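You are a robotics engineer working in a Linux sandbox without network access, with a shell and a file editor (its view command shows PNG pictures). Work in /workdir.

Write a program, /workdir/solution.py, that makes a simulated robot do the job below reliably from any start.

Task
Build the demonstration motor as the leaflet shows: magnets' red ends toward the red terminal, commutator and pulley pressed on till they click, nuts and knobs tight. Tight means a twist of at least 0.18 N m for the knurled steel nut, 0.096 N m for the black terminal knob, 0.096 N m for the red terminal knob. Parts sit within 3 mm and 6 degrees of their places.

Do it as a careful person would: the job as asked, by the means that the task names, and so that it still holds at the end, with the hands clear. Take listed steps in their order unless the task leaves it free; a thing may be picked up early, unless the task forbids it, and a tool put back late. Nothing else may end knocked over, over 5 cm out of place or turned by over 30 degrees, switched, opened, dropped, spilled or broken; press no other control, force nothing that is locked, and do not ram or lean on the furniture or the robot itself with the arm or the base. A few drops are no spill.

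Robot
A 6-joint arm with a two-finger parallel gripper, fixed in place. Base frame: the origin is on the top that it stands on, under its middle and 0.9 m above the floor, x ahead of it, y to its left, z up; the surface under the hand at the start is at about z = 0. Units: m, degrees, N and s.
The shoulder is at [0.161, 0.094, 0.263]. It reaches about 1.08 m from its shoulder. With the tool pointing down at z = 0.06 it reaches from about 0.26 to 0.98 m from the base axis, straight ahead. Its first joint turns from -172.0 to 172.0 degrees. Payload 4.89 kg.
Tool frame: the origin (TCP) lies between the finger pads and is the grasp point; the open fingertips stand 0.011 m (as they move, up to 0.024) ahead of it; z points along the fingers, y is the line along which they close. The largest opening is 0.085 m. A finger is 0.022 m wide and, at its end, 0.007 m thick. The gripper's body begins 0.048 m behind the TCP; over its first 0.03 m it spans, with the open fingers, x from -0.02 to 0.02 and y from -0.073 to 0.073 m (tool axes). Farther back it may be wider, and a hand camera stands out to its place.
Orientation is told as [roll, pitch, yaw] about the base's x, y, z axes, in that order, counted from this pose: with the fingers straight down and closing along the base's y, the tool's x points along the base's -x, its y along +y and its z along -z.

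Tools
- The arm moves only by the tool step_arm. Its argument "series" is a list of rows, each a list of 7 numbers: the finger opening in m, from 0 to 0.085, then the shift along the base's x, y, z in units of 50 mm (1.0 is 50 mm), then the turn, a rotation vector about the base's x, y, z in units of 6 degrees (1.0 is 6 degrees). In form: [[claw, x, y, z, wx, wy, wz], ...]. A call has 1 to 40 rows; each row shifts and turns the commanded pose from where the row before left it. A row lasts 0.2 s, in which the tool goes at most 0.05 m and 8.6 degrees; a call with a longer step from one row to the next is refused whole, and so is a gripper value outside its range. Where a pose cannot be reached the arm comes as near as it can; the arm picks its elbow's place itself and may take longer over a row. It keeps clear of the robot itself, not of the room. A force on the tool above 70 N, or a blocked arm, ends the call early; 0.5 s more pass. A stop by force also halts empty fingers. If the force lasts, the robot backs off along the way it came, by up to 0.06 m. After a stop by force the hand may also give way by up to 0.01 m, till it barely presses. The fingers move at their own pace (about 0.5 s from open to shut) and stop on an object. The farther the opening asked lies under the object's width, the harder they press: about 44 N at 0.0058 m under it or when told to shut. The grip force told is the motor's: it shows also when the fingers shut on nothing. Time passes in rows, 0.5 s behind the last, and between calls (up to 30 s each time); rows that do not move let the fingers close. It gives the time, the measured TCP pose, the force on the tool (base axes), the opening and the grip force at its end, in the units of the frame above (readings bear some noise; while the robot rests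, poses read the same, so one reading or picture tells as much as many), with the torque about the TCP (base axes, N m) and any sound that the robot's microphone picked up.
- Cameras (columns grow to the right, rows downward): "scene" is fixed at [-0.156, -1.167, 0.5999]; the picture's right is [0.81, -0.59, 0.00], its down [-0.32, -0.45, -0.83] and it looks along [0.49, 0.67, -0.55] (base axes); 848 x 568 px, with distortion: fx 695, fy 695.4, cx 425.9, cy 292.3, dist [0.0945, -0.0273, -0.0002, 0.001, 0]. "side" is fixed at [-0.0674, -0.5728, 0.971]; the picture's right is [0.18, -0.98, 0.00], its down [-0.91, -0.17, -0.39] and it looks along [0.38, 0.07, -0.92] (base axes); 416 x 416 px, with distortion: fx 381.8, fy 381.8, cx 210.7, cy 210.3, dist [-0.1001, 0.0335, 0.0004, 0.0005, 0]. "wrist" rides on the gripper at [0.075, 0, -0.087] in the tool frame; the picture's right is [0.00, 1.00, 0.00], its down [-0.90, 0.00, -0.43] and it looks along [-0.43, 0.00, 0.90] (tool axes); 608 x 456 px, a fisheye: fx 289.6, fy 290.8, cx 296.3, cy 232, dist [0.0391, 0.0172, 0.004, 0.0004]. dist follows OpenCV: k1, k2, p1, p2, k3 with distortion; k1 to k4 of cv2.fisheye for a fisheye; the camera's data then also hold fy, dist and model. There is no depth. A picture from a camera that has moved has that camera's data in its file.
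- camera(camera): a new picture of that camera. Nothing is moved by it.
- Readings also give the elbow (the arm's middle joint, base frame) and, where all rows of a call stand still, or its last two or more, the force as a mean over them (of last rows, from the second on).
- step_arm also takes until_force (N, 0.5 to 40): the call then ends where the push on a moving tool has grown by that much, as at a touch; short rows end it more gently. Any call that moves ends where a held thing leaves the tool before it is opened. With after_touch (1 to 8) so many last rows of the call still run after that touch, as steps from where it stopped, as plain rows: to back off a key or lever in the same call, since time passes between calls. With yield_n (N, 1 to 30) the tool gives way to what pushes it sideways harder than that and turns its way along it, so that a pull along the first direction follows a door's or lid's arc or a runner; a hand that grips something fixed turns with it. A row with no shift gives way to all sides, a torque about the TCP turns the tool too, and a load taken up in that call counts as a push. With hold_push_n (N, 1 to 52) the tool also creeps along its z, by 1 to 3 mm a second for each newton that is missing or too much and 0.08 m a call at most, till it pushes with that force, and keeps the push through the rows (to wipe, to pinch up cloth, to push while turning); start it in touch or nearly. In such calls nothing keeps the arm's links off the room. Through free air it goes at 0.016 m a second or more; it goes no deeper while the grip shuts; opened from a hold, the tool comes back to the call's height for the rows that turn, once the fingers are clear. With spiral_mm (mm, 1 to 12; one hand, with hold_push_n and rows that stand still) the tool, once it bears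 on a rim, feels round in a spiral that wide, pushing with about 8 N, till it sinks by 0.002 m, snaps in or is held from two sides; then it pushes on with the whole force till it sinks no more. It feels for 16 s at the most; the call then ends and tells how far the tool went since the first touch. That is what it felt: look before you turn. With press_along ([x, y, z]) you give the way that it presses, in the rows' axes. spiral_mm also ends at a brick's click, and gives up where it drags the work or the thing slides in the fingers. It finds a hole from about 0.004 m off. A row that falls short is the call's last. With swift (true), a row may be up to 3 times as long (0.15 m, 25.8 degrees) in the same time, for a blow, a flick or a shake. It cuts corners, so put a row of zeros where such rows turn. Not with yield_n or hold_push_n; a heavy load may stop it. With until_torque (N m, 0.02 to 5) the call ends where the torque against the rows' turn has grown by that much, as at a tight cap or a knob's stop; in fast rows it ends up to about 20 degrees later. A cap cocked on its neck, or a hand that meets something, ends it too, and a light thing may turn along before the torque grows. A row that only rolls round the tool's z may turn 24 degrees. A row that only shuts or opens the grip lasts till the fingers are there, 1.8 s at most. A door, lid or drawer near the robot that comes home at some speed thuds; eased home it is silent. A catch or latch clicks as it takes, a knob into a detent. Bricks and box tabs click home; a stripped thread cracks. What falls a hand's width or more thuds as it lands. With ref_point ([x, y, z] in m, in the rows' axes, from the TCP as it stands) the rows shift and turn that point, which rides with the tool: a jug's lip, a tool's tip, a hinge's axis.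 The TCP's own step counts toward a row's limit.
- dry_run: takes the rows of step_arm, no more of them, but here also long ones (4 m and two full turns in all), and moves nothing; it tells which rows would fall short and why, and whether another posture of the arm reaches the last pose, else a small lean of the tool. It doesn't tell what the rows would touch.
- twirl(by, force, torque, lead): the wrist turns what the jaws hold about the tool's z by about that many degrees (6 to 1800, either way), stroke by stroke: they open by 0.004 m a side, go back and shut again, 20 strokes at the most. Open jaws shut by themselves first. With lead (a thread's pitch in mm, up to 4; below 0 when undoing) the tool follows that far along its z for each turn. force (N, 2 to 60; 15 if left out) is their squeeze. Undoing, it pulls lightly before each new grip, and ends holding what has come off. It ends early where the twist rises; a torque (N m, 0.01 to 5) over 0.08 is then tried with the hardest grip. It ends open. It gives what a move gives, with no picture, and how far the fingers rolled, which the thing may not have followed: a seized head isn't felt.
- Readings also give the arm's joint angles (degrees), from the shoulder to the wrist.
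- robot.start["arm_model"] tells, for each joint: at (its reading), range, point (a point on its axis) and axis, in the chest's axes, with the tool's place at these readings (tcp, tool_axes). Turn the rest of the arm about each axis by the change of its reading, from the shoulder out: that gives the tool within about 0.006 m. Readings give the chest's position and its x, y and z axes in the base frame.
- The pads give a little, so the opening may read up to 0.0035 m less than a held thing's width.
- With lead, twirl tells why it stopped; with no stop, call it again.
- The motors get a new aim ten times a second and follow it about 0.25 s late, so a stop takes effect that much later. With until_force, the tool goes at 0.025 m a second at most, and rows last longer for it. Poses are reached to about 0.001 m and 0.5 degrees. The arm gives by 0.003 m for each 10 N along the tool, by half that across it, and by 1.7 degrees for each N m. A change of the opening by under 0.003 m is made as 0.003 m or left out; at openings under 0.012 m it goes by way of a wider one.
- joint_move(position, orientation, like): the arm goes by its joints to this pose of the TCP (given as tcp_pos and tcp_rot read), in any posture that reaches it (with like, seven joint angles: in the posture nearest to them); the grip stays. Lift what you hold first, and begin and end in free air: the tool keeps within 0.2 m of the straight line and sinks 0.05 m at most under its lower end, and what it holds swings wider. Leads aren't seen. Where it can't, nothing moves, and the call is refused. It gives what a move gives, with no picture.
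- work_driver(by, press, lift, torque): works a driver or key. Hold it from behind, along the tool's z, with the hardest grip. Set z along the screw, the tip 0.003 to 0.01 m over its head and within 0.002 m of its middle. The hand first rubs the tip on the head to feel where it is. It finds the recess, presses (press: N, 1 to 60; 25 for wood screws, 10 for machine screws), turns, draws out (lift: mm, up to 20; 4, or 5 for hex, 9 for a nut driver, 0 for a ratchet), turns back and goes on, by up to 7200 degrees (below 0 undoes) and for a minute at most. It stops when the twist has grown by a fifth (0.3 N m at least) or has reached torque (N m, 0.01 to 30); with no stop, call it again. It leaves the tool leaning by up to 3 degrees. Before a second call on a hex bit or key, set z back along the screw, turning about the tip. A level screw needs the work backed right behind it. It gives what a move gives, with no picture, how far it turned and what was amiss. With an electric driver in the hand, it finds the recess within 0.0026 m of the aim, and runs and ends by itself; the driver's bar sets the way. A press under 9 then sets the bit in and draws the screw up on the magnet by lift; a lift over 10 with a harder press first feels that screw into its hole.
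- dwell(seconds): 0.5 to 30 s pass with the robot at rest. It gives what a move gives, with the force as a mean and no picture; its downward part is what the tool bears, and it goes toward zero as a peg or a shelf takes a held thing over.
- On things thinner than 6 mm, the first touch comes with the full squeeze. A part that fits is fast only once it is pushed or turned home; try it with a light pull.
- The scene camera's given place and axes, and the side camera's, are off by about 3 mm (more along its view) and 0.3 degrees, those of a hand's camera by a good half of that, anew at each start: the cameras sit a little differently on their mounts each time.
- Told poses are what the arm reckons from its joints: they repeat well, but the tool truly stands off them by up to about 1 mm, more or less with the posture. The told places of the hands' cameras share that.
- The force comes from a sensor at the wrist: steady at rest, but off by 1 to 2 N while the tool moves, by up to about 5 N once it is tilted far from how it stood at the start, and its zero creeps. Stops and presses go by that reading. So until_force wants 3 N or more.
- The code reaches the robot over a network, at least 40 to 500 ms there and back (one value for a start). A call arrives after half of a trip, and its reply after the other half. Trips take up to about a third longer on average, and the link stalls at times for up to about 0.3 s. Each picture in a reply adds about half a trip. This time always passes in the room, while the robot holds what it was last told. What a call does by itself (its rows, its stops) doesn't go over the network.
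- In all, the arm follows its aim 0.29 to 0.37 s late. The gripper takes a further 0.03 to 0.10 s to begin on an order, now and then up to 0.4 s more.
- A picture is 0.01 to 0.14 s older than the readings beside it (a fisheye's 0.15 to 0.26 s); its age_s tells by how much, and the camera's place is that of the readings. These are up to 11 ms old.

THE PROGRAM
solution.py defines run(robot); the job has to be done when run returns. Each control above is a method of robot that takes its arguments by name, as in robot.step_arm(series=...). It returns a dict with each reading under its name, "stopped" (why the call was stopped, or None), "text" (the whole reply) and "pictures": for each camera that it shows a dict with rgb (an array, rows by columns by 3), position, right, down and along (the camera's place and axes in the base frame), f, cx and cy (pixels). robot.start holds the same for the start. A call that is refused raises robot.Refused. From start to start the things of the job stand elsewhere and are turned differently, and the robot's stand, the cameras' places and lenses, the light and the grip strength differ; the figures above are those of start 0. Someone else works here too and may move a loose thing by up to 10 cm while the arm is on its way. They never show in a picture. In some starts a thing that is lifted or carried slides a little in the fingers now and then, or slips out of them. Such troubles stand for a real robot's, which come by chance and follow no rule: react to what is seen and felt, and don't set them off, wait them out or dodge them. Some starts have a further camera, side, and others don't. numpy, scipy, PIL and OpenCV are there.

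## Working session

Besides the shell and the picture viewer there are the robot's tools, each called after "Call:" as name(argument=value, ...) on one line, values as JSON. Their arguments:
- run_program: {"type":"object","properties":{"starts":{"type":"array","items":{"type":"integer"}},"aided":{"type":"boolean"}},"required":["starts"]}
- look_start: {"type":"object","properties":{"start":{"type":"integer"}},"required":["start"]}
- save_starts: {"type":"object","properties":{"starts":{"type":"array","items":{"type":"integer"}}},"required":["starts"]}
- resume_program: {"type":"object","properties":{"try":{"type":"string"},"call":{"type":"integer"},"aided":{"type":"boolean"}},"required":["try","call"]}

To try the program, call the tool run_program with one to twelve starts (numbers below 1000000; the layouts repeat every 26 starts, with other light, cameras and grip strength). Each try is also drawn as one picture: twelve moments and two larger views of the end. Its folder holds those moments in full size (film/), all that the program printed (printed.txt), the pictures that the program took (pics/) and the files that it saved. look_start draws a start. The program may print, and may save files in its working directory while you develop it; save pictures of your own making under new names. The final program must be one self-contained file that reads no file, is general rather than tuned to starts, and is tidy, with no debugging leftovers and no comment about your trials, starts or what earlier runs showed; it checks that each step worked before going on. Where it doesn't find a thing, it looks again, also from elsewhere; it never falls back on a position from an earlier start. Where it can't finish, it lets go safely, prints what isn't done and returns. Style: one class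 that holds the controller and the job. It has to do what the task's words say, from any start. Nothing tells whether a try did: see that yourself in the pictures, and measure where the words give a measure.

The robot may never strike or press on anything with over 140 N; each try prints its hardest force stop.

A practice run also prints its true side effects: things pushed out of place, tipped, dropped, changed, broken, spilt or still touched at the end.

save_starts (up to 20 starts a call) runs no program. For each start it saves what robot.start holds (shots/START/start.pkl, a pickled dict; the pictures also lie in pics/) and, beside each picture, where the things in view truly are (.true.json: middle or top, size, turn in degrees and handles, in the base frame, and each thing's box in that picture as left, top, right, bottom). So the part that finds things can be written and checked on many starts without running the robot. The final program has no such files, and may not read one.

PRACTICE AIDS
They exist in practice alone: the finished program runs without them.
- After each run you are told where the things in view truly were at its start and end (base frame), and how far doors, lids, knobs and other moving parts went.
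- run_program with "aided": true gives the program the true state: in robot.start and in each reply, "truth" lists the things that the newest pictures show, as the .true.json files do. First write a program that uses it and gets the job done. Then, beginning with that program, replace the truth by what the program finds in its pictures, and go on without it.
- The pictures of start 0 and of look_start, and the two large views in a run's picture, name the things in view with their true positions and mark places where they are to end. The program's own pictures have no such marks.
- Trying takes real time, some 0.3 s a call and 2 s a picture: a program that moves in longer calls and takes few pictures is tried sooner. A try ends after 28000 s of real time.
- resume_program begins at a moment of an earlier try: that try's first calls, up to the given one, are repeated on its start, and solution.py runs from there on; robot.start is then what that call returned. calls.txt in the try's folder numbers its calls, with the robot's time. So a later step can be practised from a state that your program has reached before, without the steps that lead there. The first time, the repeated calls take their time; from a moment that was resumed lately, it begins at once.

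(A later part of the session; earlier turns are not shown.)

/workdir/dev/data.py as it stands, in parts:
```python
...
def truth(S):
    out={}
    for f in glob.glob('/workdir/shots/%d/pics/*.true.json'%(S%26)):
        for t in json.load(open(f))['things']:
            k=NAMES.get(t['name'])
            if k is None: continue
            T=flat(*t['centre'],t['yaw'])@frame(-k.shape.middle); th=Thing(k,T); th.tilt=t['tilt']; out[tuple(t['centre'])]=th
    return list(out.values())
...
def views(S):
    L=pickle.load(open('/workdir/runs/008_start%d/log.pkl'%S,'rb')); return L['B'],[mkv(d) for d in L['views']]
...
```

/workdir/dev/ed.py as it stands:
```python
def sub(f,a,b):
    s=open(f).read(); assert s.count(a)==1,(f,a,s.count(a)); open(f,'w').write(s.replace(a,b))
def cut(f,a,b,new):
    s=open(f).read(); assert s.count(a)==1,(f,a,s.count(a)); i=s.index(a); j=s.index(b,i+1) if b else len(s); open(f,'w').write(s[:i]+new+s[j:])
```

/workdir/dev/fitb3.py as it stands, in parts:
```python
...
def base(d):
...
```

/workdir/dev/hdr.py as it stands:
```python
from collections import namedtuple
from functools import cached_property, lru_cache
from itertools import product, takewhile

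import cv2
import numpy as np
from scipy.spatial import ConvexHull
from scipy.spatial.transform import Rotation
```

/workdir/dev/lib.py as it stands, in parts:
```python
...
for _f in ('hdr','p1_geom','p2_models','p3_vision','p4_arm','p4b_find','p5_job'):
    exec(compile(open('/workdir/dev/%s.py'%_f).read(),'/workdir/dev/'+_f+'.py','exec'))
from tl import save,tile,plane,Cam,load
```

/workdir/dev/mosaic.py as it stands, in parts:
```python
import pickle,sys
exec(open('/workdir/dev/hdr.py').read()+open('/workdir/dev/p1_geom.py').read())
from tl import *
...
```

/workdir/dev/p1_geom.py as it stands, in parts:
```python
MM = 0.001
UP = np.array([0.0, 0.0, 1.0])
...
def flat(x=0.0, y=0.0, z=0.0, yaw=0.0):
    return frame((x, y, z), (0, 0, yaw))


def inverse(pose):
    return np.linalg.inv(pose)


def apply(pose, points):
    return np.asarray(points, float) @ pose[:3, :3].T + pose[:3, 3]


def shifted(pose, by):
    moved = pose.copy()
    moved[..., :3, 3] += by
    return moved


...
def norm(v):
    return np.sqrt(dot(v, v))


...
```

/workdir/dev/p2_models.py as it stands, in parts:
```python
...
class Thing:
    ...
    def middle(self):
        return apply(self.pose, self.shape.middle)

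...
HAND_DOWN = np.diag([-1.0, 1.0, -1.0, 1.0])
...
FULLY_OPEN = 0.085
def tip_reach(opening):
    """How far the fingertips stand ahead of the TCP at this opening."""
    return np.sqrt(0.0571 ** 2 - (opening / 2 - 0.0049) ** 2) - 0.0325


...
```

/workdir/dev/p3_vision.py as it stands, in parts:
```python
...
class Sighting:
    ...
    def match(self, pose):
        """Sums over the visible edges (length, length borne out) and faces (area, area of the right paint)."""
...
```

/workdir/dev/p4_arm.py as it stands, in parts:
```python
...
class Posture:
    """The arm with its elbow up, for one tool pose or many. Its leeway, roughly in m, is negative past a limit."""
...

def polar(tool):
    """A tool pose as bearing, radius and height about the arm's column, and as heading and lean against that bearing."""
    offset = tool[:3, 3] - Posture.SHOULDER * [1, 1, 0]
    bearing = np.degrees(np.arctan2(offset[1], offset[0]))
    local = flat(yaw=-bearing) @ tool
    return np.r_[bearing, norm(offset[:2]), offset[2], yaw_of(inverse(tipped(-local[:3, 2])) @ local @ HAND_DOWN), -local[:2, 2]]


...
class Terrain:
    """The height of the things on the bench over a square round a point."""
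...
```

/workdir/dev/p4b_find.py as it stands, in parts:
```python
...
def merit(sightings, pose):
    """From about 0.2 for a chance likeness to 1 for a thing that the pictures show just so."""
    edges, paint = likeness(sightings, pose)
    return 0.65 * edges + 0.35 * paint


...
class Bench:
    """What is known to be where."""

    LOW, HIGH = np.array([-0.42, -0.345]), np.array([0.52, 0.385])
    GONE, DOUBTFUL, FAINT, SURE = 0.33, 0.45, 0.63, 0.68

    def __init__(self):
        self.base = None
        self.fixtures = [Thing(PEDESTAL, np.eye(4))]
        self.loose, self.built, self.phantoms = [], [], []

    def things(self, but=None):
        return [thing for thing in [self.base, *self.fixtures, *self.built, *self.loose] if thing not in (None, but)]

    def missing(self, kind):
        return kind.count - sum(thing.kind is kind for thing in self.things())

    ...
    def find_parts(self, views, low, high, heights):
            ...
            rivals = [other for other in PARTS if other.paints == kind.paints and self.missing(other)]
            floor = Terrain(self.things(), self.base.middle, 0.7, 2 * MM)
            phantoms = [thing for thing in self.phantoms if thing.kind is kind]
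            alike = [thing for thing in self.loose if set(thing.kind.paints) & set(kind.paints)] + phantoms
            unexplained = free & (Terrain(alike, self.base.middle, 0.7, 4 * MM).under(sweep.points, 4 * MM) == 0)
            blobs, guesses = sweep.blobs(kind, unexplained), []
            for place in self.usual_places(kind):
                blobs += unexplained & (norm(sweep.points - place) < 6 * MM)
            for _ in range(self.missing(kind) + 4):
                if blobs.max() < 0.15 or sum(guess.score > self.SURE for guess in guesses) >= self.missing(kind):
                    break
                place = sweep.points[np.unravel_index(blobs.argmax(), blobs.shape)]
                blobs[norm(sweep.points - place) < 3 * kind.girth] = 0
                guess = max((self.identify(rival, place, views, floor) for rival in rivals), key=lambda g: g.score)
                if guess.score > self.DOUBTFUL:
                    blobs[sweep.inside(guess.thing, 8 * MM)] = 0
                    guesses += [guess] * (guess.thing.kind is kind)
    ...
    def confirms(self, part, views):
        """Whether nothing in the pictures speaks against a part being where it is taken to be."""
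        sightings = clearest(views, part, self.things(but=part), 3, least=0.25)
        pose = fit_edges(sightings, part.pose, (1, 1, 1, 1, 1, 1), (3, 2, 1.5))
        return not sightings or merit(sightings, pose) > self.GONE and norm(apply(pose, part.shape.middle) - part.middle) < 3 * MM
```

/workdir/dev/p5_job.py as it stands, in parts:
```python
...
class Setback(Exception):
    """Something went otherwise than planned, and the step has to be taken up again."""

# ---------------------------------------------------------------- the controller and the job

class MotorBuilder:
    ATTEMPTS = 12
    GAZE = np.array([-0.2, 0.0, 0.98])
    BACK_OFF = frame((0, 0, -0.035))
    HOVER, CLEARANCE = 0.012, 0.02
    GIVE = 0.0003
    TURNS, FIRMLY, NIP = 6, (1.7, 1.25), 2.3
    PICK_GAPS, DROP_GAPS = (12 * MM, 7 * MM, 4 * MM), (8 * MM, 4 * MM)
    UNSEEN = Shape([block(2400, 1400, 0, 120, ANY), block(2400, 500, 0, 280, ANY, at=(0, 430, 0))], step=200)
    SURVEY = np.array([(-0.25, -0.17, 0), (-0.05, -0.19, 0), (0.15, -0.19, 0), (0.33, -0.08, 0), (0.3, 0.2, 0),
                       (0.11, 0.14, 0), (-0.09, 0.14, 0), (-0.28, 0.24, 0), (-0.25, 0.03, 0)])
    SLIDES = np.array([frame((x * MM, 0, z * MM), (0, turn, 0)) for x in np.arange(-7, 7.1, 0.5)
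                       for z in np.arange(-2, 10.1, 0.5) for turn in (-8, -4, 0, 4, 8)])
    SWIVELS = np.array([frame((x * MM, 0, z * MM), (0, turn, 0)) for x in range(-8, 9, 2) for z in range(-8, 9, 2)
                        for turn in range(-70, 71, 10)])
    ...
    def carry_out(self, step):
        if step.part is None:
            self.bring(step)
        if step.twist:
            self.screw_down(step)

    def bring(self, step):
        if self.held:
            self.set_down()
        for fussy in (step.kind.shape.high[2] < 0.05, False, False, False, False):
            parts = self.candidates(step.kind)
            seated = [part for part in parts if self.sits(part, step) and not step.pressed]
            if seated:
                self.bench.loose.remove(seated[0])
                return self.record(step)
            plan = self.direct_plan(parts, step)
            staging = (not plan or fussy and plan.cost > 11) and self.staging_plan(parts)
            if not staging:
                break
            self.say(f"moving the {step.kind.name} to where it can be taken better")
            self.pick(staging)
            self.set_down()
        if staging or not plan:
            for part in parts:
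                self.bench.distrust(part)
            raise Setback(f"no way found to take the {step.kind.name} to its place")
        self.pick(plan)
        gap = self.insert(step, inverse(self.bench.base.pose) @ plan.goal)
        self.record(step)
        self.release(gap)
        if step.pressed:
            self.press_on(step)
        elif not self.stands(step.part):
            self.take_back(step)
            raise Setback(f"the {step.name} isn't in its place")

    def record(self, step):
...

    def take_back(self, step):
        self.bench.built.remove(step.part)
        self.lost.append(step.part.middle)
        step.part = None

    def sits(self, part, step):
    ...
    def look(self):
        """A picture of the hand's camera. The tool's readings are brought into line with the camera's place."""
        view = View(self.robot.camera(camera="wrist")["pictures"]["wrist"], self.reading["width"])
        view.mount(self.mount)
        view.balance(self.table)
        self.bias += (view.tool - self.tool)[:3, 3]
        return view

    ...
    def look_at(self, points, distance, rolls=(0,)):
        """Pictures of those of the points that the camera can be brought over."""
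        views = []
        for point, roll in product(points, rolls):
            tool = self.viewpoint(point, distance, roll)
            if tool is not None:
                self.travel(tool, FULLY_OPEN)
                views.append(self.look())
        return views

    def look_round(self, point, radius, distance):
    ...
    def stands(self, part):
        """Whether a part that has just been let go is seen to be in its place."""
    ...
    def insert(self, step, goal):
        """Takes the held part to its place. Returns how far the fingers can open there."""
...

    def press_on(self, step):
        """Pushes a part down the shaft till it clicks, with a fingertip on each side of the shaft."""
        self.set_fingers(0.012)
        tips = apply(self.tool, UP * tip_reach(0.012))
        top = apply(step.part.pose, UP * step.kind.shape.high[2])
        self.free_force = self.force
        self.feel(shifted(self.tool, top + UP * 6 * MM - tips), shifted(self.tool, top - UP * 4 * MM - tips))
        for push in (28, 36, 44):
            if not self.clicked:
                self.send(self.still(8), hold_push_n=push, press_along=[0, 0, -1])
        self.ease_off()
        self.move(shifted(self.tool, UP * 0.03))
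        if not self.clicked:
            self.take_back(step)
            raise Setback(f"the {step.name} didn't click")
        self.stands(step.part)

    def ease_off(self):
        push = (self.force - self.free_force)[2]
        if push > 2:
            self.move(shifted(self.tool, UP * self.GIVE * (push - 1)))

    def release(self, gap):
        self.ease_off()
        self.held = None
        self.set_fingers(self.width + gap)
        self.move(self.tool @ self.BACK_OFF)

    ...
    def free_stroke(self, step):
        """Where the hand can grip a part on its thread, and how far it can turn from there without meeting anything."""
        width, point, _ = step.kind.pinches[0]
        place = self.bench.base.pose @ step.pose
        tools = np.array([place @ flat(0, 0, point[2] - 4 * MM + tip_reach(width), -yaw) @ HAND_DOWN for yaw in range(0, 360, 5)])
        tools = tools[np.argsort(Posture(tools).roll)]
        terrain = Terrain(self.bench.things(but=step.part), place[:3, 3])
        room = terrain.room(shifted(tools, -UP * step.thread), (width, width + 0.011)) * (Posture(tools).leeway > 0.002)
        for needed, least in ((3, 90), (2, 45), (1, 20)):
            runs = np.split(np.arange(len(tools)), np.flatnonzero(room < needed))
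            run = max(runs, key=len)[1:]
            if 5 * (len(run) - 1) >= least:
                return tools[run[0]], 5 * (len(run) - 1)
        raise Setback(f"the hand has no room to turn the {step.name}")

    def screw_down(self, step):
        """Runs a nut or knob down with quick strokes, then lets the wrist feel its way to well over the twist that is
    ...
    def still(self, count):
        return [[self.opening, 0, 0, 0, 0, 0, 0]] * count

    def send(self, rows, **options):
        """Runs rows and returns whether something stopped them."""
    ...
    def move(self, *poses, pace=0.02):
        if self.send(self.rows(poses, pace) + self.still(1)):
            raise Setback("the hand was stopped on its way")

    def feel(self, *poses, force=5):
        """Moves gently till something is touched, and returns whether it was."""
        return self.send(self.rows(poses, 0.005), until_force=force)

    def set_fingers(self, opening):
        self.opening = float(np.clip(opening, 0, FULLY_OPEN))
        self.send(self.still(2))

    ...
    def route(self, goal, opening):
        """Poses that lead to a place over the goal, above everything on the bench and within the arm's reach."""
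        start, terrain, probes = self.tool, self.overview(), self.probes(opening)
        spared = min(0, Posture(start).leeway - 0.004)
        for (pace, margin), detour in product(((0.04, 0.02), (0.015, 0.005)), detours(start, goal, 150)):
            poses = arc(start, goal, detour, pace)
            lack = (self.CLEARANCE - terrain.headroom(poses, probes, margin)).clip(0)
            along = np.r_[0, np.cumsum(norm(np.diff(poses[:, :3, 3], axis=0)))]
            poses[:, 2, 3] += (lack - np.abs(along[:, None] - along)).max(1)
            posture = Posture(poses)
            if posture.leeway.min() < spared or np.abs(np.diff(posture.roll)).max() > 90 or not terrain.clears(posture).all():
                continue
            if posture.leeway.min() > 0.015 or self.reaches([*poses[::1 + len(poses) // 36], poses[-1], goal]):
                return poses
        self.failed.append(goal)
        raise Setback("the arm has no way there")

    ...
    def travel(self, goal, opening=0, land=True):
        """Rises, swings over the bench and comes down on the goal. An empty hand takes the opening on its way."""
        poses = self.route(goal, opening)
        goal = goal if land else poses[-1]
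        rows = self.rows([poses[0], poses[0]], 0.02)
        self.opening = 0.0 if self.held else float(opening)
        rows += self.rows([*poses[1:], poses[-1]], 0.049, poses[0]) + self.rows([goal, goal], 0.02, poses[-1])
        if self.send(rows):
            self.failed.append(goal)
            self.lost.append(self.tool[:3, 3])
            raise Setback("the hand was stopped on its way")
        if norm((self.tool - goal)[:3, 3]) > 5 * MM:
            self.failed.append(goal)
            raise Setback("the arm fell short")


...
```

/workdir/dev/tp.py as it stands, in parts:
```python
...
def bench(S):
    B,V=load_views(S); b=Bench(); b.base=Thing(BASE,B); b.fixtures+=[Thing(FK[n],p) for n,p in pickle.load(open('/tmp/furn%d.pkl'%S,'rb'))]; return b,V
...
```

```bash
cd /workdir/runs; for d in 027* 028* 029* 030*; do echo "--- $d"; grep -h "press_on" $d/log.txt | grep -v set_fingers | cut -c1-200 | sed 's/the commanded pose.*//' ; done | head -150
```

```text
--- 027_start20
--- 027_start22
--- 027_start5
--- 027_start7
--- 028_start0
  #219 t482 press_on/feel {'until_force': 5} n7 tcp [  2.9   3.1 113.3] F[ 0.   0.6 -0.1] Tz0.00 w12.3 j7 -38 stopped in row 7: touch
  #220 t485 press_on {'hold_push_n': 28} n8 tcp [  5.4   5.1 111. ] F[ 2.7  1.2 22.2] Tz-0.02 w12.3 j7 -38 heard: snap
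  #221 t486 press_on/ease_off/move  n2 tcp [  3.7   4.  111.5] F[ 1.9  0.7 12.1] Tz-0.03 w12.3 j7 -38
  #222 t488 press_on/move  n3 tcp [  2.9   3.3 135.4] F[ 0.1  0.6 -0.9] Tz-0.02 w12.3 j7 -38
   pic 86 press_on/stands/look
  #491 t1150 press_on/feel {'until_force': 5} n6 tcp [  0.5   0.8 176.8] F[-0.4  0.4  1.3] Tz-0.01 w12.1 j7 -0 stopped in row 6: touch
  #492 t1152 press_on {'hold_push_n': 28} n8 tcp [  1.2   1.1 175.4] F[-0.2  3.7 23.2] Tz0.00 w12.1 j7 -0 heard: snap
  #493 t1154 press_on/ease_off/move  n2 tcp [  1.    0.6 175.6] F[ 0.6  2.  12.6] Tz-0.01 w12.1 j7 -0
  #494 t1155 press_on/move  n3 tcp [  0.4   0.8 200.3] F[ 0.   0.5 -1. ] Tz-0.02 w12.1 j7 -0
   pic 173 press_on/stands/look
--- 028_start6
  #175 t381 press_on/feel {'until_force': 5} n7 tcp [  2.9  -3.1 114.4] F[ 0.2 -0.3  1.2] Tz0.03 w12.4 j7 42 stopped in row 7: touch
  #176 t384 press_on {'hold_push_n': 28} n8 tcp [  5.5  -4.4 112.3] F[-1.4 -1.7 22.3] Tz0.01 w12.4 j7 42 heard: snap
  #177 t385 press_on/ease_off/move  n2 tcp [  4.   -3.8 112.5] F[-0.6 -1.3 14. ] Tz0.01 w12.4 j7 42
  #178 t387 press_on/move  n3 tcp [  2.3  -2.4 136.8] F[ 0.3  0.2 -0.1] Tz-0.01 w12.4 j7 42
   pic 71 press_on/stands/look
--- 028_start8
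  #173 t376 press_on/feel {'until_force': 5} n8 tcp [  0.1   0.  112.6] F[0.4 0.6 1.2] Tz0.00 w12.0 j7 -25 stopped in row 8: touch
  #174 t378 press_on {'hold_push_n': 28} n8 tcp [  1.8   0.5 111.3] F[-1.4  2.4 22.6] Tz0.02 w12.0 j7 -25 heard: snap
  #175 t379 press_on/ease_off/move  n2 tcp [  0.5   0.7 111.1] F[-0.5 -0.1 12.7] Tz0.01 w12.0 j7 -25
  #176 t381 press_on/move  n3 tcp [ -0.6   0.5 134.9] F[ 0.6 -0.2 -1. ] Tz0.00 w12.0 j7 -25
   pic 66 press_on/stands/look
  #412 t938 press_on/feel {'until_force': 5} n6 tcp [  0.5   1.  176.9] F[-0.4 -0.2  1.3] Tz0.02 w12.0 j7 5 stopped in row 6: touch
  #413 t940 press_on {'hold_push_n': 28} n8 tcp [  1.3   1.2 175.4] F[-3.6  1.6 22.8] Tz0.00 w12.4 j7 5 heard: snap
  #414 t942 press_on/ease_off/move  n2 tcp [  1.1   1.3 175.6] F[-1.1  0.  13.2] Tz0.02 w12.4 j7 5
  #415 t943 press_on/move  n3 tcp [ -0.2   0.8 199.9] F[-0.5  0.3 -0.3] Tz0.00 w12.0 j7 5
   pic 136 press_on/stands/look
--- 028_start9
  #188 t407 press_on/feel {'until_force': 5} n7 tcp [  4.3  -1.1 113.9] F[-0.3  0.7  1.6] Tz0.03 w12.5 j7 46 stopped in row 7: touch
  #189 t410 press_on {'hold_push_n': 28} n8 tcp [  6.2  -2.2 112. ] F[-2.2  0.2 22.1] Tz0.05 w12.5 j7 46 heard: snap
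  #190 t411 press_on/ease_off/move  n2 tcp [  4.9  -1.2 112.2] F[-2.1 -1.1 15. ] Tz0.04 w12.5 j7 46
  #191 t412 press_on/move  n3 tcp [  3.   -0.9 135.1] F[ 0.7  0.9 -0.6] Tz0.02 w12.5 j7 46
   pic 74 press_on/stands/look
  #436 t1015 press_on/feel {'until_force': 5} n6 tcp [  1.    0.4 177.7] F[0.7 0.9 1.6] Tz0.01 w12.2 j7 -2 stopped in row 6: touch
  #437 t1018 press_on {'hold_push_n': 28} n8 tcp [  2.    0.4 176.1] F[-1.   4.3 22.8] Tz0.01 w12.2 j7 -2 heard: snap
  #438 t1019 press_on/ease_off/move  n2 tcp [  1.2   0.1 176.3] F[-0.6  0.9 13.4] Tz0.01 w12.2 j7 -2
  #439 t1021 press_on/move  n3 tcp [  0.6   0.1 199.2] F[ 0.3 -0.2 -0.4] Tz-0.02 w12.2 j7 -2
   pic 145 press_on/stands/look
--- 029_start2
--- 029_start3
--- 030_start10
  #210 t433 press_on/feel {'until_force': 5} n7 tcp [  2.3  -4.4 113.6] F[-0.1 -0.3  1.3] Tz0.02 w12.0 j7 68 stopped in row 7: touch
  #211 t435 press_on {'hold_push_n': 28} n8 tcp [  3.8  -5.3 111.8] F[-2.9 -1.3 22.7] Tz0.04 w12.5 j7 68 heard: snap
  #212 t436 press_on/ease_off/move  n2 tcp [  2.5  -4.8 111.9] F[-1.3 -1.  12.6] Tz0.02 w12.0 j7 68
  #213 t438 press_on/move  n3 tcp [  1.2  -4.3 136.2] F[ 0.4 -0.2 -0.2] Tz-0.01 w12.0 j7 68
   pic 88 press_on/stands/look
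  #474 t1094 press_on/feel {'until_force': 5} n6 tcp [  4.6  -0.3 178.9] F[0.5 0.2 1.8] Tz0.01 w12.0 j7 2 stopped in row 6: touch
  #475 t1097 press_on {'hold_push_n': 28} n8 tcp [  7.4   0.3 176.4] F[ 0.7 -1.3 22.4] Tz0.00 w12.5 j7 2
  #476 t1099 press_on {'hold_push_n': 36} n8 tcp [  7.7  -0.  175.9] F[ 0.2  0.2 34.9] Tz-0.02 w12.5 j7 2
  #477 t1102 press_on {'hold_push_n': 44} n8 tcp [  7.7   0.7 175.5] F[-0.1  0.6 42.6] Tz-0.03 w9.2 j7 2
  #478 t1103 press_on/ease_off/move  n2 tcp [  6.   -0.1 176.2] F[ 1.7 -0.6 14.6] Tz0.00 w8.8 j7 2
  #479 t1104 press_on/move  n3 tcp [  3.8  -0.7 200. ] F[0.1 0.  0. ] Tz-0.03 w12.0 j7 2 stopped in row 3: the held thing left the tool; 
--- 030_start11
  #281 t566 press_on/feel {'until_force': 5} n7 tcp [  1.6   2.8 113.6] F[0.4 0.2 1.3] Tz-0.01 w12.1 j7 -27 stopped in row 7: touch
  #282 t569 press_on {'hold_push_n': 28} n8 tcp [  4.1   4.7 111.5] F[ 1.8  1.  22.4] Tz-0.02 w12.4 j7 -27 heard: snap
  #283 t570 press_on/ease_off/move  n2 tcp [  3.3   3.8 111.8] F[ 1.8  1.4 13.9] Tz-0.04 w12.4 j7 -27
  #284 t571 press_on/move  n3 tcp [  1.4   2.9 135.2] F[ 0.6 -0.4 -0.5] Tz-0.02 w12.1 j7 -26
   pic 120 press_on/stands/look
  #514 t1146 press_on/feel {'until_force': 5} n6 tcp [ -0.3   0.1 177. ] F[0.8 1.  2. ] Tz0.00 w12.1 j7 1 stopped in row 6: touch
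  #515 t1149 press_on {'hold_push_n': 28} n8 tcp [  0.5   0.3 175.5] F[-1.7  2.4 23.5] Tz0.00 w12.1 j7 1 heard: snap
  #516 t1150 press_on/ease_off/move  n2 tcp [ -0.1   0.  175.6] F[-0.2  0.8 12.4] Tz-0.01 w12.1 j7 1
  #517 t1151 press_on/move  n3 tcp [ -0.4   0.2 200.3] F[0.1 0.6 0.1] Tz-0.01 w12.1 j7 1
   pic 184 press_on/stands/look
--- 030_start12
  #481 t953 press_on/feel {'until_force': 5} n7 tcp [  2.4  -2.4 114.1] F[-0.9 -0.8  0.9] Tz-0.01 w12.5 j7 41 stopped in row 7: touch
  #482 t955 press_on {'hold_push_n': 28} n8 tcp [  4.5  -3.4 111.8] F[-3.3 -1.  21.9] Tz0.00 w12.5 j7 41 heard: snap
  #483 t956 press_on/ease_off/move  n2 tcp [  3.4  -3.  112.2] F[-2.3 -2.  13. ] Tz-0.01 w12.5 j7 41
  #484 t958 press_on/move  n3 tcp [  1.6  -2.  135.3] F[-1.  -0.9 -1. ] Tz-0.01 w12.5 j7 41
   pic 218 press_on/stands/look
  #711 t1492 press_on/feel {'until_force': 5} n6 tcp [ -0.4  -0.2 177.1] F[-1.2 -0.5  1.1] Tz-0.01 w12.0 j7 3 stopped in row 6: touch
  #712 t1494 press_on {'hold_push_n': 28} n8 tcp [  0.3   0.4 175.4] F[-2.   2.8 22.6] Tz0.00 w12.0 j7 3 heard: snap
  #713 t1496 press_on/ease_off/move  n2 tcp [ -0.6  -0.  175.7] F[-1.3  0.  12.3] Tz-0.01 w12.0 j7 3
  #714 t1497 press_on/move  n3 tcp [ -0.9   0.1 199.1] F[-1.  -0.7 -0.5] Tz-0.01 w12.0 j7 3
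   pic 281 press_on/stands/look
--- 030_start13
  #162 t320 press_on/feel {'until_force': 5} n7 tcp [  3.4  -1.8 113.6] F[ 0.4 -0.6  0.5] Tz0.04 w12.0 j7 47 stopped in row 7: touch
  #163 t322 press_on {'hold_push_n': 28} n8 tcp [  5.9  -2.4 111.4] F[-1.6  0.1 22.6] Tz0.05 w12.0 j7 47 heard: snap
  #164 t324 press_on/ease_off/move  n2 tcp [  5.2  -2.3 111.7] F[-0.7 -0.8 13.8] Tz0.03 w12.0 j7 47
  #165 t325 press_on/move  n3 tcp [  4.1  -1.7 135.7] F[ 1.1 -0.1 -0.7] Tz0.03 w12.0 j7 47
   pic 63 press_on/stands/look
  #421 t917 press_on/feel {'until_force': 5} n6 tcp [  1.7   0.2 177.6] F[ 0.4 -0.3  0.4] Tz0.02 w12.5 j7 -0 stopped in row 6: touch
  #422 t919 press_on {'hold_push_n': 28} n8 tcp [  2.3   0.2 175.5] F[-0.2  1.6 23.1] Tz0.02 w12.5 j7 -0 heard: snap
  #423 t920 press_on/ease_off/move  n2 tcp [  1.2   0.5 175.7] F[-0.2  0.5 14.2] Tz0.01 w12.5 j7 -0
  #424 t922 press_on/move  n3 tcp [  1.1   0.2 200.1] F[ 0.4 -0.5 -0.8] Tz0.02 w12.5 j7 -0
   pic 137 press_on/stands/look
--- 030_start14
--- 030_start16
  #181 t368 press_on/feel {'until_force': 5} n7 tcp [  3.    2.3 113.9] F[ 0.  -0.2  1.5] Tz0.00 w11.6 j7 -40 stopped in row 7: touch
  #182 t371 press_on {'hold_push_n': 28} n8 tcp [  5.2   3.2 111.8] F[ 1.9  0.6 22.5] Tz-0.01 w11.6 j7 -40 heard: snap
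  #183 t372 press_on/ease_off/move  n2 tcp [  3.9   3.1 112.4] F[ 0.9 -0.2 15.2] Tz0.02 w11.6 j7 -40
  #184 t373 press_on/move  n3 tcp [  2.7   2.  135.5] F[ 0.6 -0.2 -0.5] Tz-0.03 w11.6 j7 -40
   pic 73 press_on/stands/look
  #424 t936 press_on/feel {'until_force': 5} n6 tcp [  0.5  -0.  177.8] F[1.  0.6 1.7] Tz0.01 w12.1 j7 -2 stopped in row 6: touch
  #425 t939 press_on {'hold_push_n': 28} n8 tcp [  0.9  -0.3 176. ] F[-0.2  4.8 22.9] Tz0.01 w12.1 j7 -2 heard: snap
  #426 t940 press_on/ease_off/move  n2 tcp [  1.1  -0.2 176.2] F[ 0.2  2.4 12.9] Tz0.01 w12.1 j7 -2
  #427 t941 press_on/move  n3 tcp [  0.4  -0.4 199.8] F[ 0.5  0.9 -0.6] Tz-0.02 w12.1 j7 -2
   pic 138 press_on/stands/look
--- 030_start17
  #169 t412 press_on/feel {'until_force': 5} n7 tcp [  3.3  -2.2 113.3] F[ 0.9 -0.9  1.5] Tz0.05 w11.5 j7 41 stopped in row 7: touch
  #170 t415 press_on {'hold_push_n': 28} n8 tcp [  6.3  -3.6 111.1] F[-1.7 -0.4 22.9] Tz0.05 w12.0 j7 41 heard: snap
  #171 t417 press_on/ease_off/move  n2 tcp [  4.4  -2.6 111.7] F[-0.8 -1.1 13. ] Tz0.03 w11.5 j7 41
  #172 t418 press_on/move  n3 tcp [  2.8  -1.9 135.4] F[ 0.8 -0.8 -0.8] Tz0.01 w11.5 j7 41
   pic 66 press_on/stands/look
  #399 t1054 press_on/feel {'until_force': 5} n6 tcp [  1.1  -0.3 176.4] F[ 0.6 -0.7  0.4] Tz0.00 w12.0 j7 4 stopped in row 6: touch
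  #400 t1056 press_on {'hold_push_n': 28} n8 tcp [  2.1  -0.2 174.9] F[ 0.9  2.1 22.6] Tz0.02 w12.0 j7 3 heard: snap
  #401 t1058 press_on/ease_off/move  n2 tcp [  1.7  -0.2 175.1] F[ 0.9  0.4 11.7] Tz0.00 w12.0 j7 3
  #402 t1060 press_on/move  n3 tcp [  0.5  -0.3 198.6] F[ 0.9 -0.7 -1.4] Tz0.01 w12.0 j7 3
   pic 126 press_on/stands/look
--- 030_start6
  #247 t558 press_on/feel {'until_force': 5} n8 tcp [  0.2  -0.9 113.5] F[0.6 0.6 0.7] Tz-0.02 w12.0 j7 -25 stopped in row 8: touch
  #248 t560 press_on {'hold_push_n': 28} n8 tcp [  1.8  -0.2 112.2] F[-0.7  1.  22.7] Tz0.00 w12.4 j7 -25 heard: snap
  #249 t562 press_on/ease_off/move  n2 tcp [  0.9  -1.  111.9] F[ 0.1  0.1 13.2] Tz0.02 w12.0 j7 -25
  #250 t563 press_on/move  n3 tcp [ -0.8  -0.7 136.2] F[ 0.9  0.  -0.8] Tz0.00 w12.0 j7 -25
   pic 100 press_on/stands/look
  #513 t1206 press_on/feel {'until_force': 5} n6 tcp [  1.   -0.8 177.8] F[ 0.4 -0.2  0.9] Tz0.01 w12.0 j7 -5 stopped in row 6: touch
  #514 t1208 press_on {'hold_push_n': 28} n8 tcp [  1.1  -0.1 176.2] F[-2.1  1.9 22.1] Tz-0.02 w12.0 j7 -5 heard: snap
  #515 t1210 press_on/ease_off/move  n2 tcp [  1.1  -0.4 176.3] F[-1.   1.  14.1] Tz-0.01 w12.0 j7 -5
  #516 t1211 press_on/move  n3 tcp [  0.3   0.2 199.1] F[ 0.1 -0.4 -1.2] Tz-0.01 w12.0 j7 -5
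   pic 176 press_on/stands/look
```

```bash
cd /workdir/runs; cat 02[6-9]*/log.txt 030*/log.txt | grep "confirms" | python3 -c "
import sys,re,collections
d=collections.defaultdict(list)
for l in sys.stdin:
    m=re.match(r'\s+confirms (.*?) (True|False) (\d) ([-\d.]+)',l)
    d[m[1]].append((float(m[4]),m[2][0],int(m[3])))
for k,v in d.items(): print(k,len(v),sorted(v)[:9])
"; grep -h "==" 02[7-9]*/log.txt 030*/log.txt | grep -v done | sed 's/.*\] //' | sort | uniq -c | sort -rn
```

```text
bearing cup 36 [(0.0, 'T', 0), (0.0, 'T', 0), (0.0, 'T', 0), (0.0, 'T', 0), (0.0, 'T', 0), (0.0, 'T', 0), (0.0, 'T', 0), (0.0, 'T', 0), (0.0, 'T', 0)]
pole shoe 72 [(0.39, 'T', 1), (0.39, 'T', 1), (0.4, 'T', 1), (0.4, 'T', 1), (0.41, 'T', 1), (0.41, 'T', 1), (0.42, 'T', 1), (0.42, 'T', 1), (0.43, 'T', 1)]
bar magnet 72 [(0.76, 'T', 1), (0.76, 'T', 3), (0.78, 'T', 1), (0.78, 'T', 3), (0.78, 'T', 3), (0.79, 'T', 1), (0.79, 'T', 1), (0.79, 'T', 3), (0.8, 'T', 1)]
rotor 36 [(0.5, 'T', 2), (0.52, 'T', 2), (0.53, 'T', 2), (0.55, 'T', 2), (0.55, 'T', 2), (0.56, 'T', 2), (0.56, 'T', 2), (0.58, 'T', 2), (0.59, 'T', 2)]
commutator 35 [(0.3, 'F', 1), (0.35, 'T', 1), (0.38, 'T', 1), (0.38, 'T', 1), (0.38, 'T', 1), (0.4, 'T', 1), (0.42, 'T', 1), (0.43, 'T', 1), (0.44, 'T', 1)]
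brush holder 70 [(0.61, 'T', 3), (0.62, 'T', 3), (0.62, 'T', 3), (0.63, 'T', 2), (0.63, 'T', 3), (0.63, 'T', 3), (0.64, 'T', 3), (0.64, 'T', 3), (0.65, 'T', 3)]
pillar 77 [(0.34, 'T', 1), (0.36, 'T', 1), (0.37, 'T', 1), (0.4, 'T', 1), (0.4, 'T', 1), (0.43, 'T', 2), (0.45, 'T', 1), (0.45, 'T', 3), (0.47, 'T', 1)]
bridge 38 [(0.59, 'T', 3), (0.63, 'T', 1), (0.64, 'T', 3), (0.71, 'T', 3), (0.73, 'T', 3), (0.74, 'T', 1), (0.75, 'T', 3), (0.76, 'T', 3), (0.76, 'T', 3)]
flanged bush 34 [(0.54, 'T', 1), (0.56, 'T', 1), (0.57, 'T', 1), (0.58, 'T', 1), (0.59, 'T', 1), (0.59, 'T', 1), (0.6, 'T', 1), (0.6, 'T', 1), (0.6, 'T', 1)]
knurled nut 108 [(0.43, 'T', 1), (0.45, 'T', 1), (0.45, 'T', 1), (0.46, 'T', 1), (0.48, 'T', 1), (0.49, 'T', 3), (0.51, 'T', 3), (0.53, 'T', 1), (0.54, 'T', 3)]
pulley 32 [(0.58, 'T', 3), (0.63, 'T', 1), (0.65, 'T', 1), (0.65, 'T', 1), (0.66, 'T', 1), (0.66, 'T', 1), (0.67, 'T', 1), (0.67, 'T', 1), (0.67, 'T', 3)]
red knob 48 [(0.75, 'T', 1), (0.75, 'T', 3), (0.75, 'T', 3), (0.76, 'T', 1), (0.77, 'T', 3), (0.77, 'T', 3), (0.78, 'T', 1), (0.78, 'T', 1), (0.78, 'T', 1)]
black knob 52 [(0.58, 'T', 1), (0.58, 'T', 3), (0.62, 'T', 1), (0.63, 'T', 1), (0.63, 'T', 2), (0.65, 'T', 1), (0.66, 'T', 1), (0.66, 'T', 2), (0.66, 'T', 3)]
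     14 the motor is built
     13 no commutator was found
     12 no way found to take the pillar to its place
     10 no way found to take the commutator to its place
      8 moving the commutator to where it can be taken better
      6 taking the bridge: the fingers didn't close on it as they should
      5 something isn't where it was
      5 moving the pole shoe to where it can be taken better
      4 the flanged bush didn't go in
      4 the commutator slipped out of the fingers
      4 the arm has no way there
      3 moving the pulley to where it can be taken better
      2 the commutator can't be taken where it lies
      2 moving the flanged bush to where it can be taken better
      2 giving up: too many setbacks
      1 the red knob slipped out of the fingers
      1 the pole shoe slipped out of the fingers
      1 the hand was stopped on its way
      1 the flanged bush won't go in as it is held
      1 the commutator didn't click
      1 the arm fell short
      1 taking the commutator: the fingers didn't close on it as they should
      1 taking the bearing cup: the fingers didn't close on it as they should
      1 moving the knurled nut to where it can be taken better
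      1 moving the bearing cup to where it can be taken better
      1 moving the bar magnet to where it can be taken better
      1 as the pillar is held, the hand has no room at its place
      1 as the bar magnet is held, the hand has no room at its place
```

```bash
cd /workdir/dev; cp p5_job.py p5_bak1.py; cat > /tmp/e.py <<'EOF'
import sys; sys.path.insert(0,'/workdir/dev')
from ed import *
f='/workdir/dev/p5_job.py'
sub(f,'''            self.bring(step)
        if step.twist:
            self.screw_down(step)
''','''            self.bring(step)
        if step.pressed:
            self.press_home(step)
        elif not step.spun and not self.stands(step.part):
            self.take_back(step, "isn't in its place")
        if step.twist:
            self.screw_down(step)
''')
sub(f,'''        self.release(gap)
        if step.pressed:
            self.press_on(step)
        elif not self.stands(step.part):
            self.take_back(step)
            raise Setback(f"the {step.name} isn't in its place")
''','''        self.release(gap)
''')
sub(f,'''    def take_back(self, step):
        self.bench.built.remove(step.part)
        self.lost.append(step.part.middle)
        step.part = None
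''','''    def take_back(self, step, why):
        self.bench.built.remove(step.part)
        self.lost.append(step.part.middle)
        step.part = None
        raise Setback(f"the {step.name} {why}")
''')
sub(f,'''            self.take_back(step)
            raise Setback(f"the {step.name} isn't on its thread")
''','''            self.take_back(step, "isn't on its thread")
''')
cut(f,'''    def press_on(self, step):''','''    def ease_off(self):''','''    def press_home(self, step):
        """Pushes a part down the shaft till it clicks, with a fingertip on each side of the shaft."""
        tools = upright_tools(apply(step.part.pose, UP * step.kind.shape.high[2]), self.ASTRIDE)
        for roll in (0, 60, -60):
            if self.clicked:
                break
            tool = tools[np.argmin(np.abs(Posture(tools).roll - roll) + 1000 * (Posture(tools).leeway < 0.002))]
            self.travel(shifted(tool, UP * 0.02), 0.04)
            self.set_fingers(self.ASTRIDE)
            self.free_force = self.force
            self.feel(shifted(tool, UP * 6 * MM), shifted(tool, -UP * 4 * MM))
            for push in (28, 38):
                if not self.clicked:
                    self.send(self.still(8), hold_push_n=push, press_along=[0, 0, -1])
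            self.ease_off()
            self.move(shifted(self.tool, UP * 0.02))
            self.set_fingers(0.04)
        if not self.clicked:
            self.take_back(step, "didn't click")
        self.stands(step.part)

''')
sub(f,'''        place = self.bench.base.pose @ step.pose
        tools = np.array([place @ flat(0, 0, point[2] - 4 * MM + tip_reach(width), -yaw) @ HAND_DOWN for yaw in range(0, 360, 5)])
        tools = tools[np.argsort(Posture(tools).roll)]
        terrain = Terrain(self.bench.things(but=step.part), place[:3, 3])
''','''        tips = apply(self.bench.base.pose @ step.pose, point - UP * 4 * MM)
        tools, terrain = upright_tools(tips, width), Terrain(self.bench.things(but=step.part), tips)
''')
sub(f,'''    GIVE = 0.0003
''','''    GIVE, ASTRIDE = 0.0003, 0.012
''')
sub(f,'''            if tool is not None:
                self.travel(tool, FULLY_OPEN)
                views.append(self.look())
''','''            if tool is not None:
                with suppress(NoWay):
                    self.travel(tool, FULLY_OPEN)
                    views.append(self.look())
''')
sub(f,'''        raise Setback("the arm has no way there")''','''        raise NoWay("the arm has no way there")''')
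sub(f,'''            raise Setback("the arm fell short")''','''            raise NoWay("the arm fell short")''')
sub(f,'''

# ---------------------------------------------------------------- the controller and the job''','''

class NoWay(Setback):
    """The arm can't get to a pose."""


# ---------------------------------------------------------------- the controller and the job''')
sub('/workdir/dev/hdr.py','from functools','from contextlib import suppress\nfrom functools')
sub('/workdir/dev/p4_arm.py','''def polar(tool):''','''def upright_tools(tips, opening):
    """Poses of the hand pointing down with its fingertips at a point, 5 degrees apart, in the order of the wrist's roll."""
    tools = np.array([flat(*tips + UP * tip_reach(opening), yaw) @ HAND_DOWN for yaw in range(0, 360, 5)])
    return tools[np.argsort(Posture(tools).roll)]


def polar(tool):''')
g='/workdir/dev/p4b_find.py'
sub(g,'GONE, DOUBTFUL, FAINT, SURE = 0.33, 0.45, 0.63, 0.68','ABSENT, GONE, DOUBTFUL, FAINT, SURE = 0.25, 0.33, 0.45, 0.63, 0.68')
sub(g,'merit(sightings, pose) > self.GONE and norm(apply','merit(sightings, pose) > self.ABSENT and norm(apply')
sub(g,'range(self.missing(kind) + 4)','range(self.missing(kind) + 7)')
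EOF
python3 /tmp/e.py; cat lib.py tall.py tplan.py tdrop.py tnudge.py data.py
```

```text
import sys,time,pickle,os
for _f in ('hdr','p1_geom','p2_models','p3_vision','p4_arm','p4b_find','p5_job'):
    exec(compile(open('/workdir/dev/%s.py'%_f).read(),'/workdir/dev/'+_f+'.py','exec'))
from tl import save,tile,plane,Cam,load
from tp import *
G=[]; old=Bench.identify
def ident(s,*a):
    g=old(s,*a); G.append(g); return g
Bench.identify=ident
F=pickle.load(open('furn.pkl','rb'))
for S in map(int,sys.argv[1:]):
    B,V=load_views(S); b=Bench(); b.base=Thing(BASE,B); t0=time.time(); b.find_fixtures(V); G.clear()
    pickle.dump([(t.kind.name,t.pose) for t in b.fixtures[1:]],open('/tmp/furn%d.pkl'%S,'wb'))
    print(S,[(t.kind.name[:6],*((inverse(B)@t.pose)[:2,3]*1000).round().tolist(),round(float(yaw_of(inverse(B)@t.pose)),1)) for t in b.fixtures[1:]])
    b.find_parts(V,b.LOW,b.HIGH,np.arange(0.008, 0.05, 0.009)); T=truth(S); line='   %.0fs '%(time.time()-t0); sc={id(g.thing):g.score for g in G}
    for t in b.loose:
        m=min(T,key=lambda o:norm(o.middle-t.middle)); d=norm(m.middle-t.middle); line+='%s %.2f'%(t.kind.name[-4:],sc[id(t)])
        ok=m.kind is t.kind and d<.003 and abs(uptilt(t)-min(m.tilt,180-m.tilt))<6 and (m.tilt>3 or t.kind.angle_between(t.pose,m.pose)<6)
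        if t.kind in (PULLEY,RED_KNOB) and d>.02: line+=' t%.0f'%uptilt(t)
        elif not ok: line+=' BAD(%s d%.0f t%.0f/%.0f a%.0f)'%(m.kind.name[-4:],d*1000,uptilt(t),m.tilt,t.kind.angle_between(t.pose,m.pose))
        line+=', '
    rej=[g for g in G if g.thing and g.thing not in b.loose and g.score>.4 and not overlaps(g.thing,b.loose)]
    print(line,'MISSING' if len(b.loose)<18 else '',[k.name for k in PARTS if b.missing(k)],'rej',[(g.thing.kind.name[-4:],round(float(g.score),2)) for g in rej],flush=True)
    pickle.dump([(t.kind.name,t.pose) for t in b.loose],open('/tmp/loose%d.pkl'%S,'wb'))
from tp import *
KN={k.name:k for k in PARTS}
class R: pass
for S in map(int,sys.argv[1:]):
    b,V=bench(S); b.loose=[Thing(KN[n],p) for n,p in pickle.load(open('/tmp/loose%d.pkl'%S,'rb'))]
    r=R(); r.start=pickle.load(open('/workdir/shots/%d/start.pkl'%(S%26),'rb')); M=MotorBuilder(r); M.bench=b; t00=time.time(); out=[]
    for st in M.steps:
        parts=[p for p in b.loose if p.kind is st.kind]; t0=time.time()
        if not parts: out.append(st.name+' MISSING'); b.built.append(Thing(st.kind,b.base.pose@st.pose)); st.part=b.built[-1]; continue
        p=M.direct_plan(parts,st); tag=''
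        if not p:
            try: p=M.staging_plan(parts); tag='STAGE(t%.0f>%.0f)'%(st.kind.tilt(p.part.pose),st.kind.tilt(p.goal))
            except Setback: pass
        if p: part=p.part; out.append('%s %s%.1f l%.0f/%.0f g%.0f %.1fs'%(st.name[-5:],tag,p.cost,lean_of(part.pose@p.grasp),lean_of(p.goal@p.hold),p.gap*1000,time.time()-t0))
        else: part=parts[0]; out.append(st.name+' NO PLAN')
        b.loose.remove(part); M.record(st)
        if st.twist:
            try: out[-1]+=' stroke %d'%M.free_stroke(st)[1]
            except Setback as e: out[-1]+=' NOSTROKE'
    print(S,'%.0fs'%(time.time()-t00),'; '.join(out))
from rl import *
def cases(run,seed,per):
    r=Run(run); dice=np.random.default_rng(seed); out=[]
    for k,st in enumerate(leaflet_steps()):
        if 'second' in st.name and st.kind is not BRUSH or st.name=='first brush holder' or st.kind is RED_KNOB: continue
        for _ in range(per):
            M=r.M(16); b=M.bench; b.loose=[]
            for s in M.steps[:k]: M.record(s); s.part.pose=shifted(s.part.pose,-UP*s.thread)
            kind=st.kind
            def free(P):
                p=apply(P,kind.shape.probes); q=apply(inverse(b.base.pose),apply(P,kind.weight))
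                return all(t.depth_of(p).max()<0 and (Thing(kind,P).depth_of(apply(t.pose,t.shape.faces['point'])).max()<0) for t in [b.base]+b.built) and abs(q[0])<.112 and abs(q[1])<.065
            for _ in range(400):
                rest=kind.rests[dice.integers(len(kind.rests))]
                if kind.shape.high[2]>.06 and abs(rest[2,2])>.9: continue
                P=b.base.pose@flat(dice.uniform(-.11,.11),dice.uniform(-.065,.065),.0203,dice.uniform(0,360))@rest
                if free(P): break
            else: continue
            d=apply(flat(yaw=dice.uniform(0,360)),(.001,0,0))
            for _ in range(dice.integers(0,25)):
                if free(shifted(P,d)): P=shifted(P,d)
            out.append((run,k,P))
    return out
def setup(run,k,P):
    M=Run(run).M(16); b=M.bench
    for s in M.steps[:k+1]:
        b.loose.remove(next(t for t in b.loose if t.kind is s.kind)) if any(t.kind is s.kind for t in b.loose) else 0
    for s in M.steps[:k]: M.record(s); s.part.pose=shifted(s.part.pose,-UP*s.thread)
    part=Thing(M.steps[k].kind,P); b.loose.append(part); return M,part
if __name__=='__main__':
    C=cases(sys.argv[1],int(sys.argv[2]),int(sys.argv[3])); res=[]
    for run,k,P in C:
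        M,part=setup(run,k,P); t0=time.time(); p=M.staging_plan([part]); res.append((run,k,P,p and p.cost))
    pickle.dump(res,open('/tmp/drop_%s.pkl'%sys.argv[1],'wb'))
    for k in sorted({c[1] for c in res}): print(leaflet_steps()[k].name,[c[3] and round(c[3]) for c in res if c[1]==k])
from tdrop import *
for run,k,P,c in pickle.load(open('/tmp/drop_%s.pkl'%sys.argv[1],'rb')):
    if c: continue
    M,part=setup(run,k,P); t0=time.time(); out='%s %s t%.0f:'%(part.kind.name,(apply(inverse(M.bench.base.pose),part.middle)*1000).round(),tilt_of(P))
    for n in range(3):
        p=M.nudge_plan(part)
        if not p: out+=' NO NUDGE (%d ways)'%len(M.ways_out(part)); break
        sh=(p[2]-p[1])[:3,3]; sh-=unit(sh)*.006; part.pose=shifted(part.pose,sh); M.reading['time']+=10
        out+=' [open %.0f lean %.0f by %s]'%(p[0]*1000,lean_of(p[1]),(M.bench.base.pose[:3,:3].T@sh*1000).round()[:2]); q=M.staging_plan([part])
        if q: out+=' plan %.0f'%q.cost; break
    print(out,'%.0fs'%(time.time()-t0),flush=True)
from lib import *
import json,glob
np.set_printoptions(precision=2,suppress=True,linewidth=200)
STARTS=(28,31,33,35,39,41,45,46,48,49,50)
NAMES={'bearing cup':CUP,'wound rotor':ROTOR,'pole shoe':SHOE,'bar magnet':MAGNET,'brush holder':BRUSH,'bridge pillar':PILLAR,'bearing bridge':BRIDGE,'flanged bush':BUSH,'copper commutator':COMMUTATOR,'knurled steel nut':NUT,'black terminal knob':BLACK_KNOB,'red terminal knob':RED_KNOB}
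def truth(S):
    out={}
    for f in glob.glob('/workdir/shots/%d/pics/*.true.json'%(S%26)):
        for t in json.load(open(f))['things']:
            k=NAMES.get(t['name'])
            if k is None: continue
            T=flat(*t['centre'],t['yaw'])@frame(-k.shape.middle); th=Thing(k,T); th.tilt=t['tilt']; out[tuple(t['centre'])]=th
    return list(out.values())
def mkv(d): v=View(d,.085); v.picture=d; return v
def views(S):
    L=pickle.load(open('/workdir/runs/008_start%d/log.pkl'%S,'rb')); return L['B'],[mkv(d) for d in L['views']]
def draw(things,v,size=None,pad=10,gam=.75):
    uv=[v.project(apply(t.pose,t.shape.edges['point'][t.shape.drawn_edges(apply(inverse(t.pose),v.eye))])) for t in things]; a=np.vstack(uv)
    if size: lo,hi=a.min(0)-pad,a.max(0)+pad; z=size/max(hi-lo); lo=(lo+hi)/2-size/z/2; dim=(size,size)
    else: lo=np.zeros(2); z=1.5; dim=tuple(int(k) for k in v.size*z)
    im=cv2.warpAffine((255*(v.picture['rgb']/255.)**gam).astype(np.uint8),np.array([[z,0,-lo[0]*z],[0,z,-lo[1]*z]]),dim,flags=cv2.INTER_CUBIC)
    for p in (a-lo)*z:
        if abs(p).max()<3000: cv2.circle(im,tuple(int(q*16) for q in p),10,(255,0,255),-1,cv2.LINE_AA,4)
    return im
```

```bash
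cd /workdir/dev; sed -i 's/self.travel(shifted(tool, UP \* 0.02), 0.04)/self.travel(shifted(tool, UP * 0.02), 0.05)/' p5_job.py; cat tp.py | head -40; time python3 tall.py 41; python3 - <<'EOF'
from data import *
B,V=views(41)
print(B)
for t in truth(41): print(t.kind.name,(apply(inverse(B),t.middle)*1000).round(),round(t.tilt),'r=%.3f'%norm(t.middle[:2]-[.06,0]))
EOF
```

```text
from tf import *
FK={k.name:k for k in (PLAIN_TRAY,FITTED_TRAY,RACK,LEAFLET)}
def bench(S):
    B,V=load_views(S); b=Bench(); b.base=Thing(BASE,B); b.fixtures+=[Thing(FK[n],p) for n,p in pickle.load(open('/tmp/furn%d.pkl'%S,'rb'))]; return b,V
def uptilt(t): return min(tilt_of(t.pose@f) for f in t.kind.flips)
if __name__=='__main__':
  for S in map(int,sys.argv[1:]):
    b,V=bench(S); t0=time.time(); DEBUG.clear(); b.find_parts(V,b.LOW,b.HIGH,[.008,.017,.026,.035,.046]); T=truth(S); line='%d %.0fs n%d '%(S,time.time()-t0,len(DEBUG)); sc={id(g.thing):g.score for g in DEBUG}; errs=[]
    for t in b.loose:
        m=min(T,key=lambda o:norm(o.middle-t.middle)); d=norm(m.middle-t.middle); line+='%s %.2f'%(t.kind.name[-4:],sc[id(t)])
        ok=m.kind is t.kind and d<.003 and abs(uptilt(t)-min(m.tilt,180-m.tilt))<6 and (m.tilt>3 or t.kind.angle_between(t.pose,m.pose)<6)
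        if t.kind in (PULLEY,RED_KNOB) and d>.02: line+=' t%.0f'%uptilt(t)
        elif not ok: line+=' BAD(%s d%.0f t%.0f/%.0f a%.0f)'%(m.kind.name[-4:],d*1000,uptilt(t),m.tilt,t.kind.angle_between(t.pose,m.pose))
        line+=', '
    rej=[g for g in DEBUG if g.thing and g.thing not in b.loose and g.score>.4 and not b.overlaps(g.thing)]
    print(line,'MISSING' if len(b.loose)<18 else '',[k.name for k in PARTS if b.missing(k)],'rej',[(g.thing.kind.name[-4:],round(float(g.score),2)) for g in rej])
    pickle.dump([(t.kind.name,t.pose) for t in b.loose],open('/tmp/loose%d.pkl'%S,'wb'))
41 [('tray', -226.0, 30.0, 4.5), ('tray w', 231.0, -3.0, 0.7), ('rack', -378.0, 30.0, 179.9), ('leafle', 28.0, 203.0, 0.8), ('leafle', -616.0, 209.0, -0.5)]
   30s idge 0.88, gnet 0.90, gnet 0.88, otor 0.83, lder 0.82, lder 0.80, llar 0.72, llar 0.70, shoe 0.85, shoe 0.84, lley 0.76 t0,  nut 0.83, ator 0.71, knob 0.88 t0, knob 0.84, bush 0.73,  cup 0.77,  MISSING ['knurled nut'] rej []
[[ 0.71  0.71  0.    0.64]
 [-0.71  0.71  0.   -0.32]
 [ 0.    0.    1.    0.  ]
 [ 0.    0.    0.    1.  ]]
bearing cup [-153. -138.   10.] 0 r=0.480
rotor [-205.  -68.   68.] 0 r=0.441
pole shoe [-42. -99.  23.] 0 r=0.594
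bar magnet [-280.   28.   17.] 0 r=0.410
brush holder [214.  65.  43.] 0 r=0.880
pillar [199. 117.  48.] 0 r=0.883
pole shoe [-269. -127.   27.] 17 r=0.366
bar magnet [  90. -135.    8.] 0 r=0.722
brush holder [214.  11.  43.] 0 r=0.867
pillar [265. 118.  48.] 0 r=0.945
bridge [271.   4.  22.] 0 r=0.921
flanged bush [275. 293.   9.] 0 r=1.024
commutator [-43. 156.   8.] 0 r=0.679
knurled nut [ 213. -144.   12.] 56 r=0.845
black knob [ 58. 112.   9.] 0 r=0.749
knurled nut [370. -26.   7.] 0 r=1.013
real	0m32.245s
user	0m36.115s
sys	0m0.624s
```

Call:
look_start(start=15)

```text
time: 0.0
tcp_pos: [0.5134, -0.2783, 0.335]
tcp_rot: [0.0, 0.1, 0.0]
force: [0.0, 0.0, 0.0]
torque: [0.0, 0.0, 0.0]
width: 0.0851
grasp_force: 0.1
joint angles: [-46.1, 5.2, 0.0, 100.9, 106.1, 90.0, -46.1]
elbow: [0.0919, -0.023, 0.6859]
chest position: [0.0001, -0.0001, 0.2631]
chest axes: [[1.0, 0.0, 0.0], [0.0, 1.0, 0.0], [0.0, 0.0, 1.0]]
pictures: runs/031_start15/pics/000_scene.png, runs/031_start15/pics/000_wrist.png, runs/031_start15/pics/000_side.png
```

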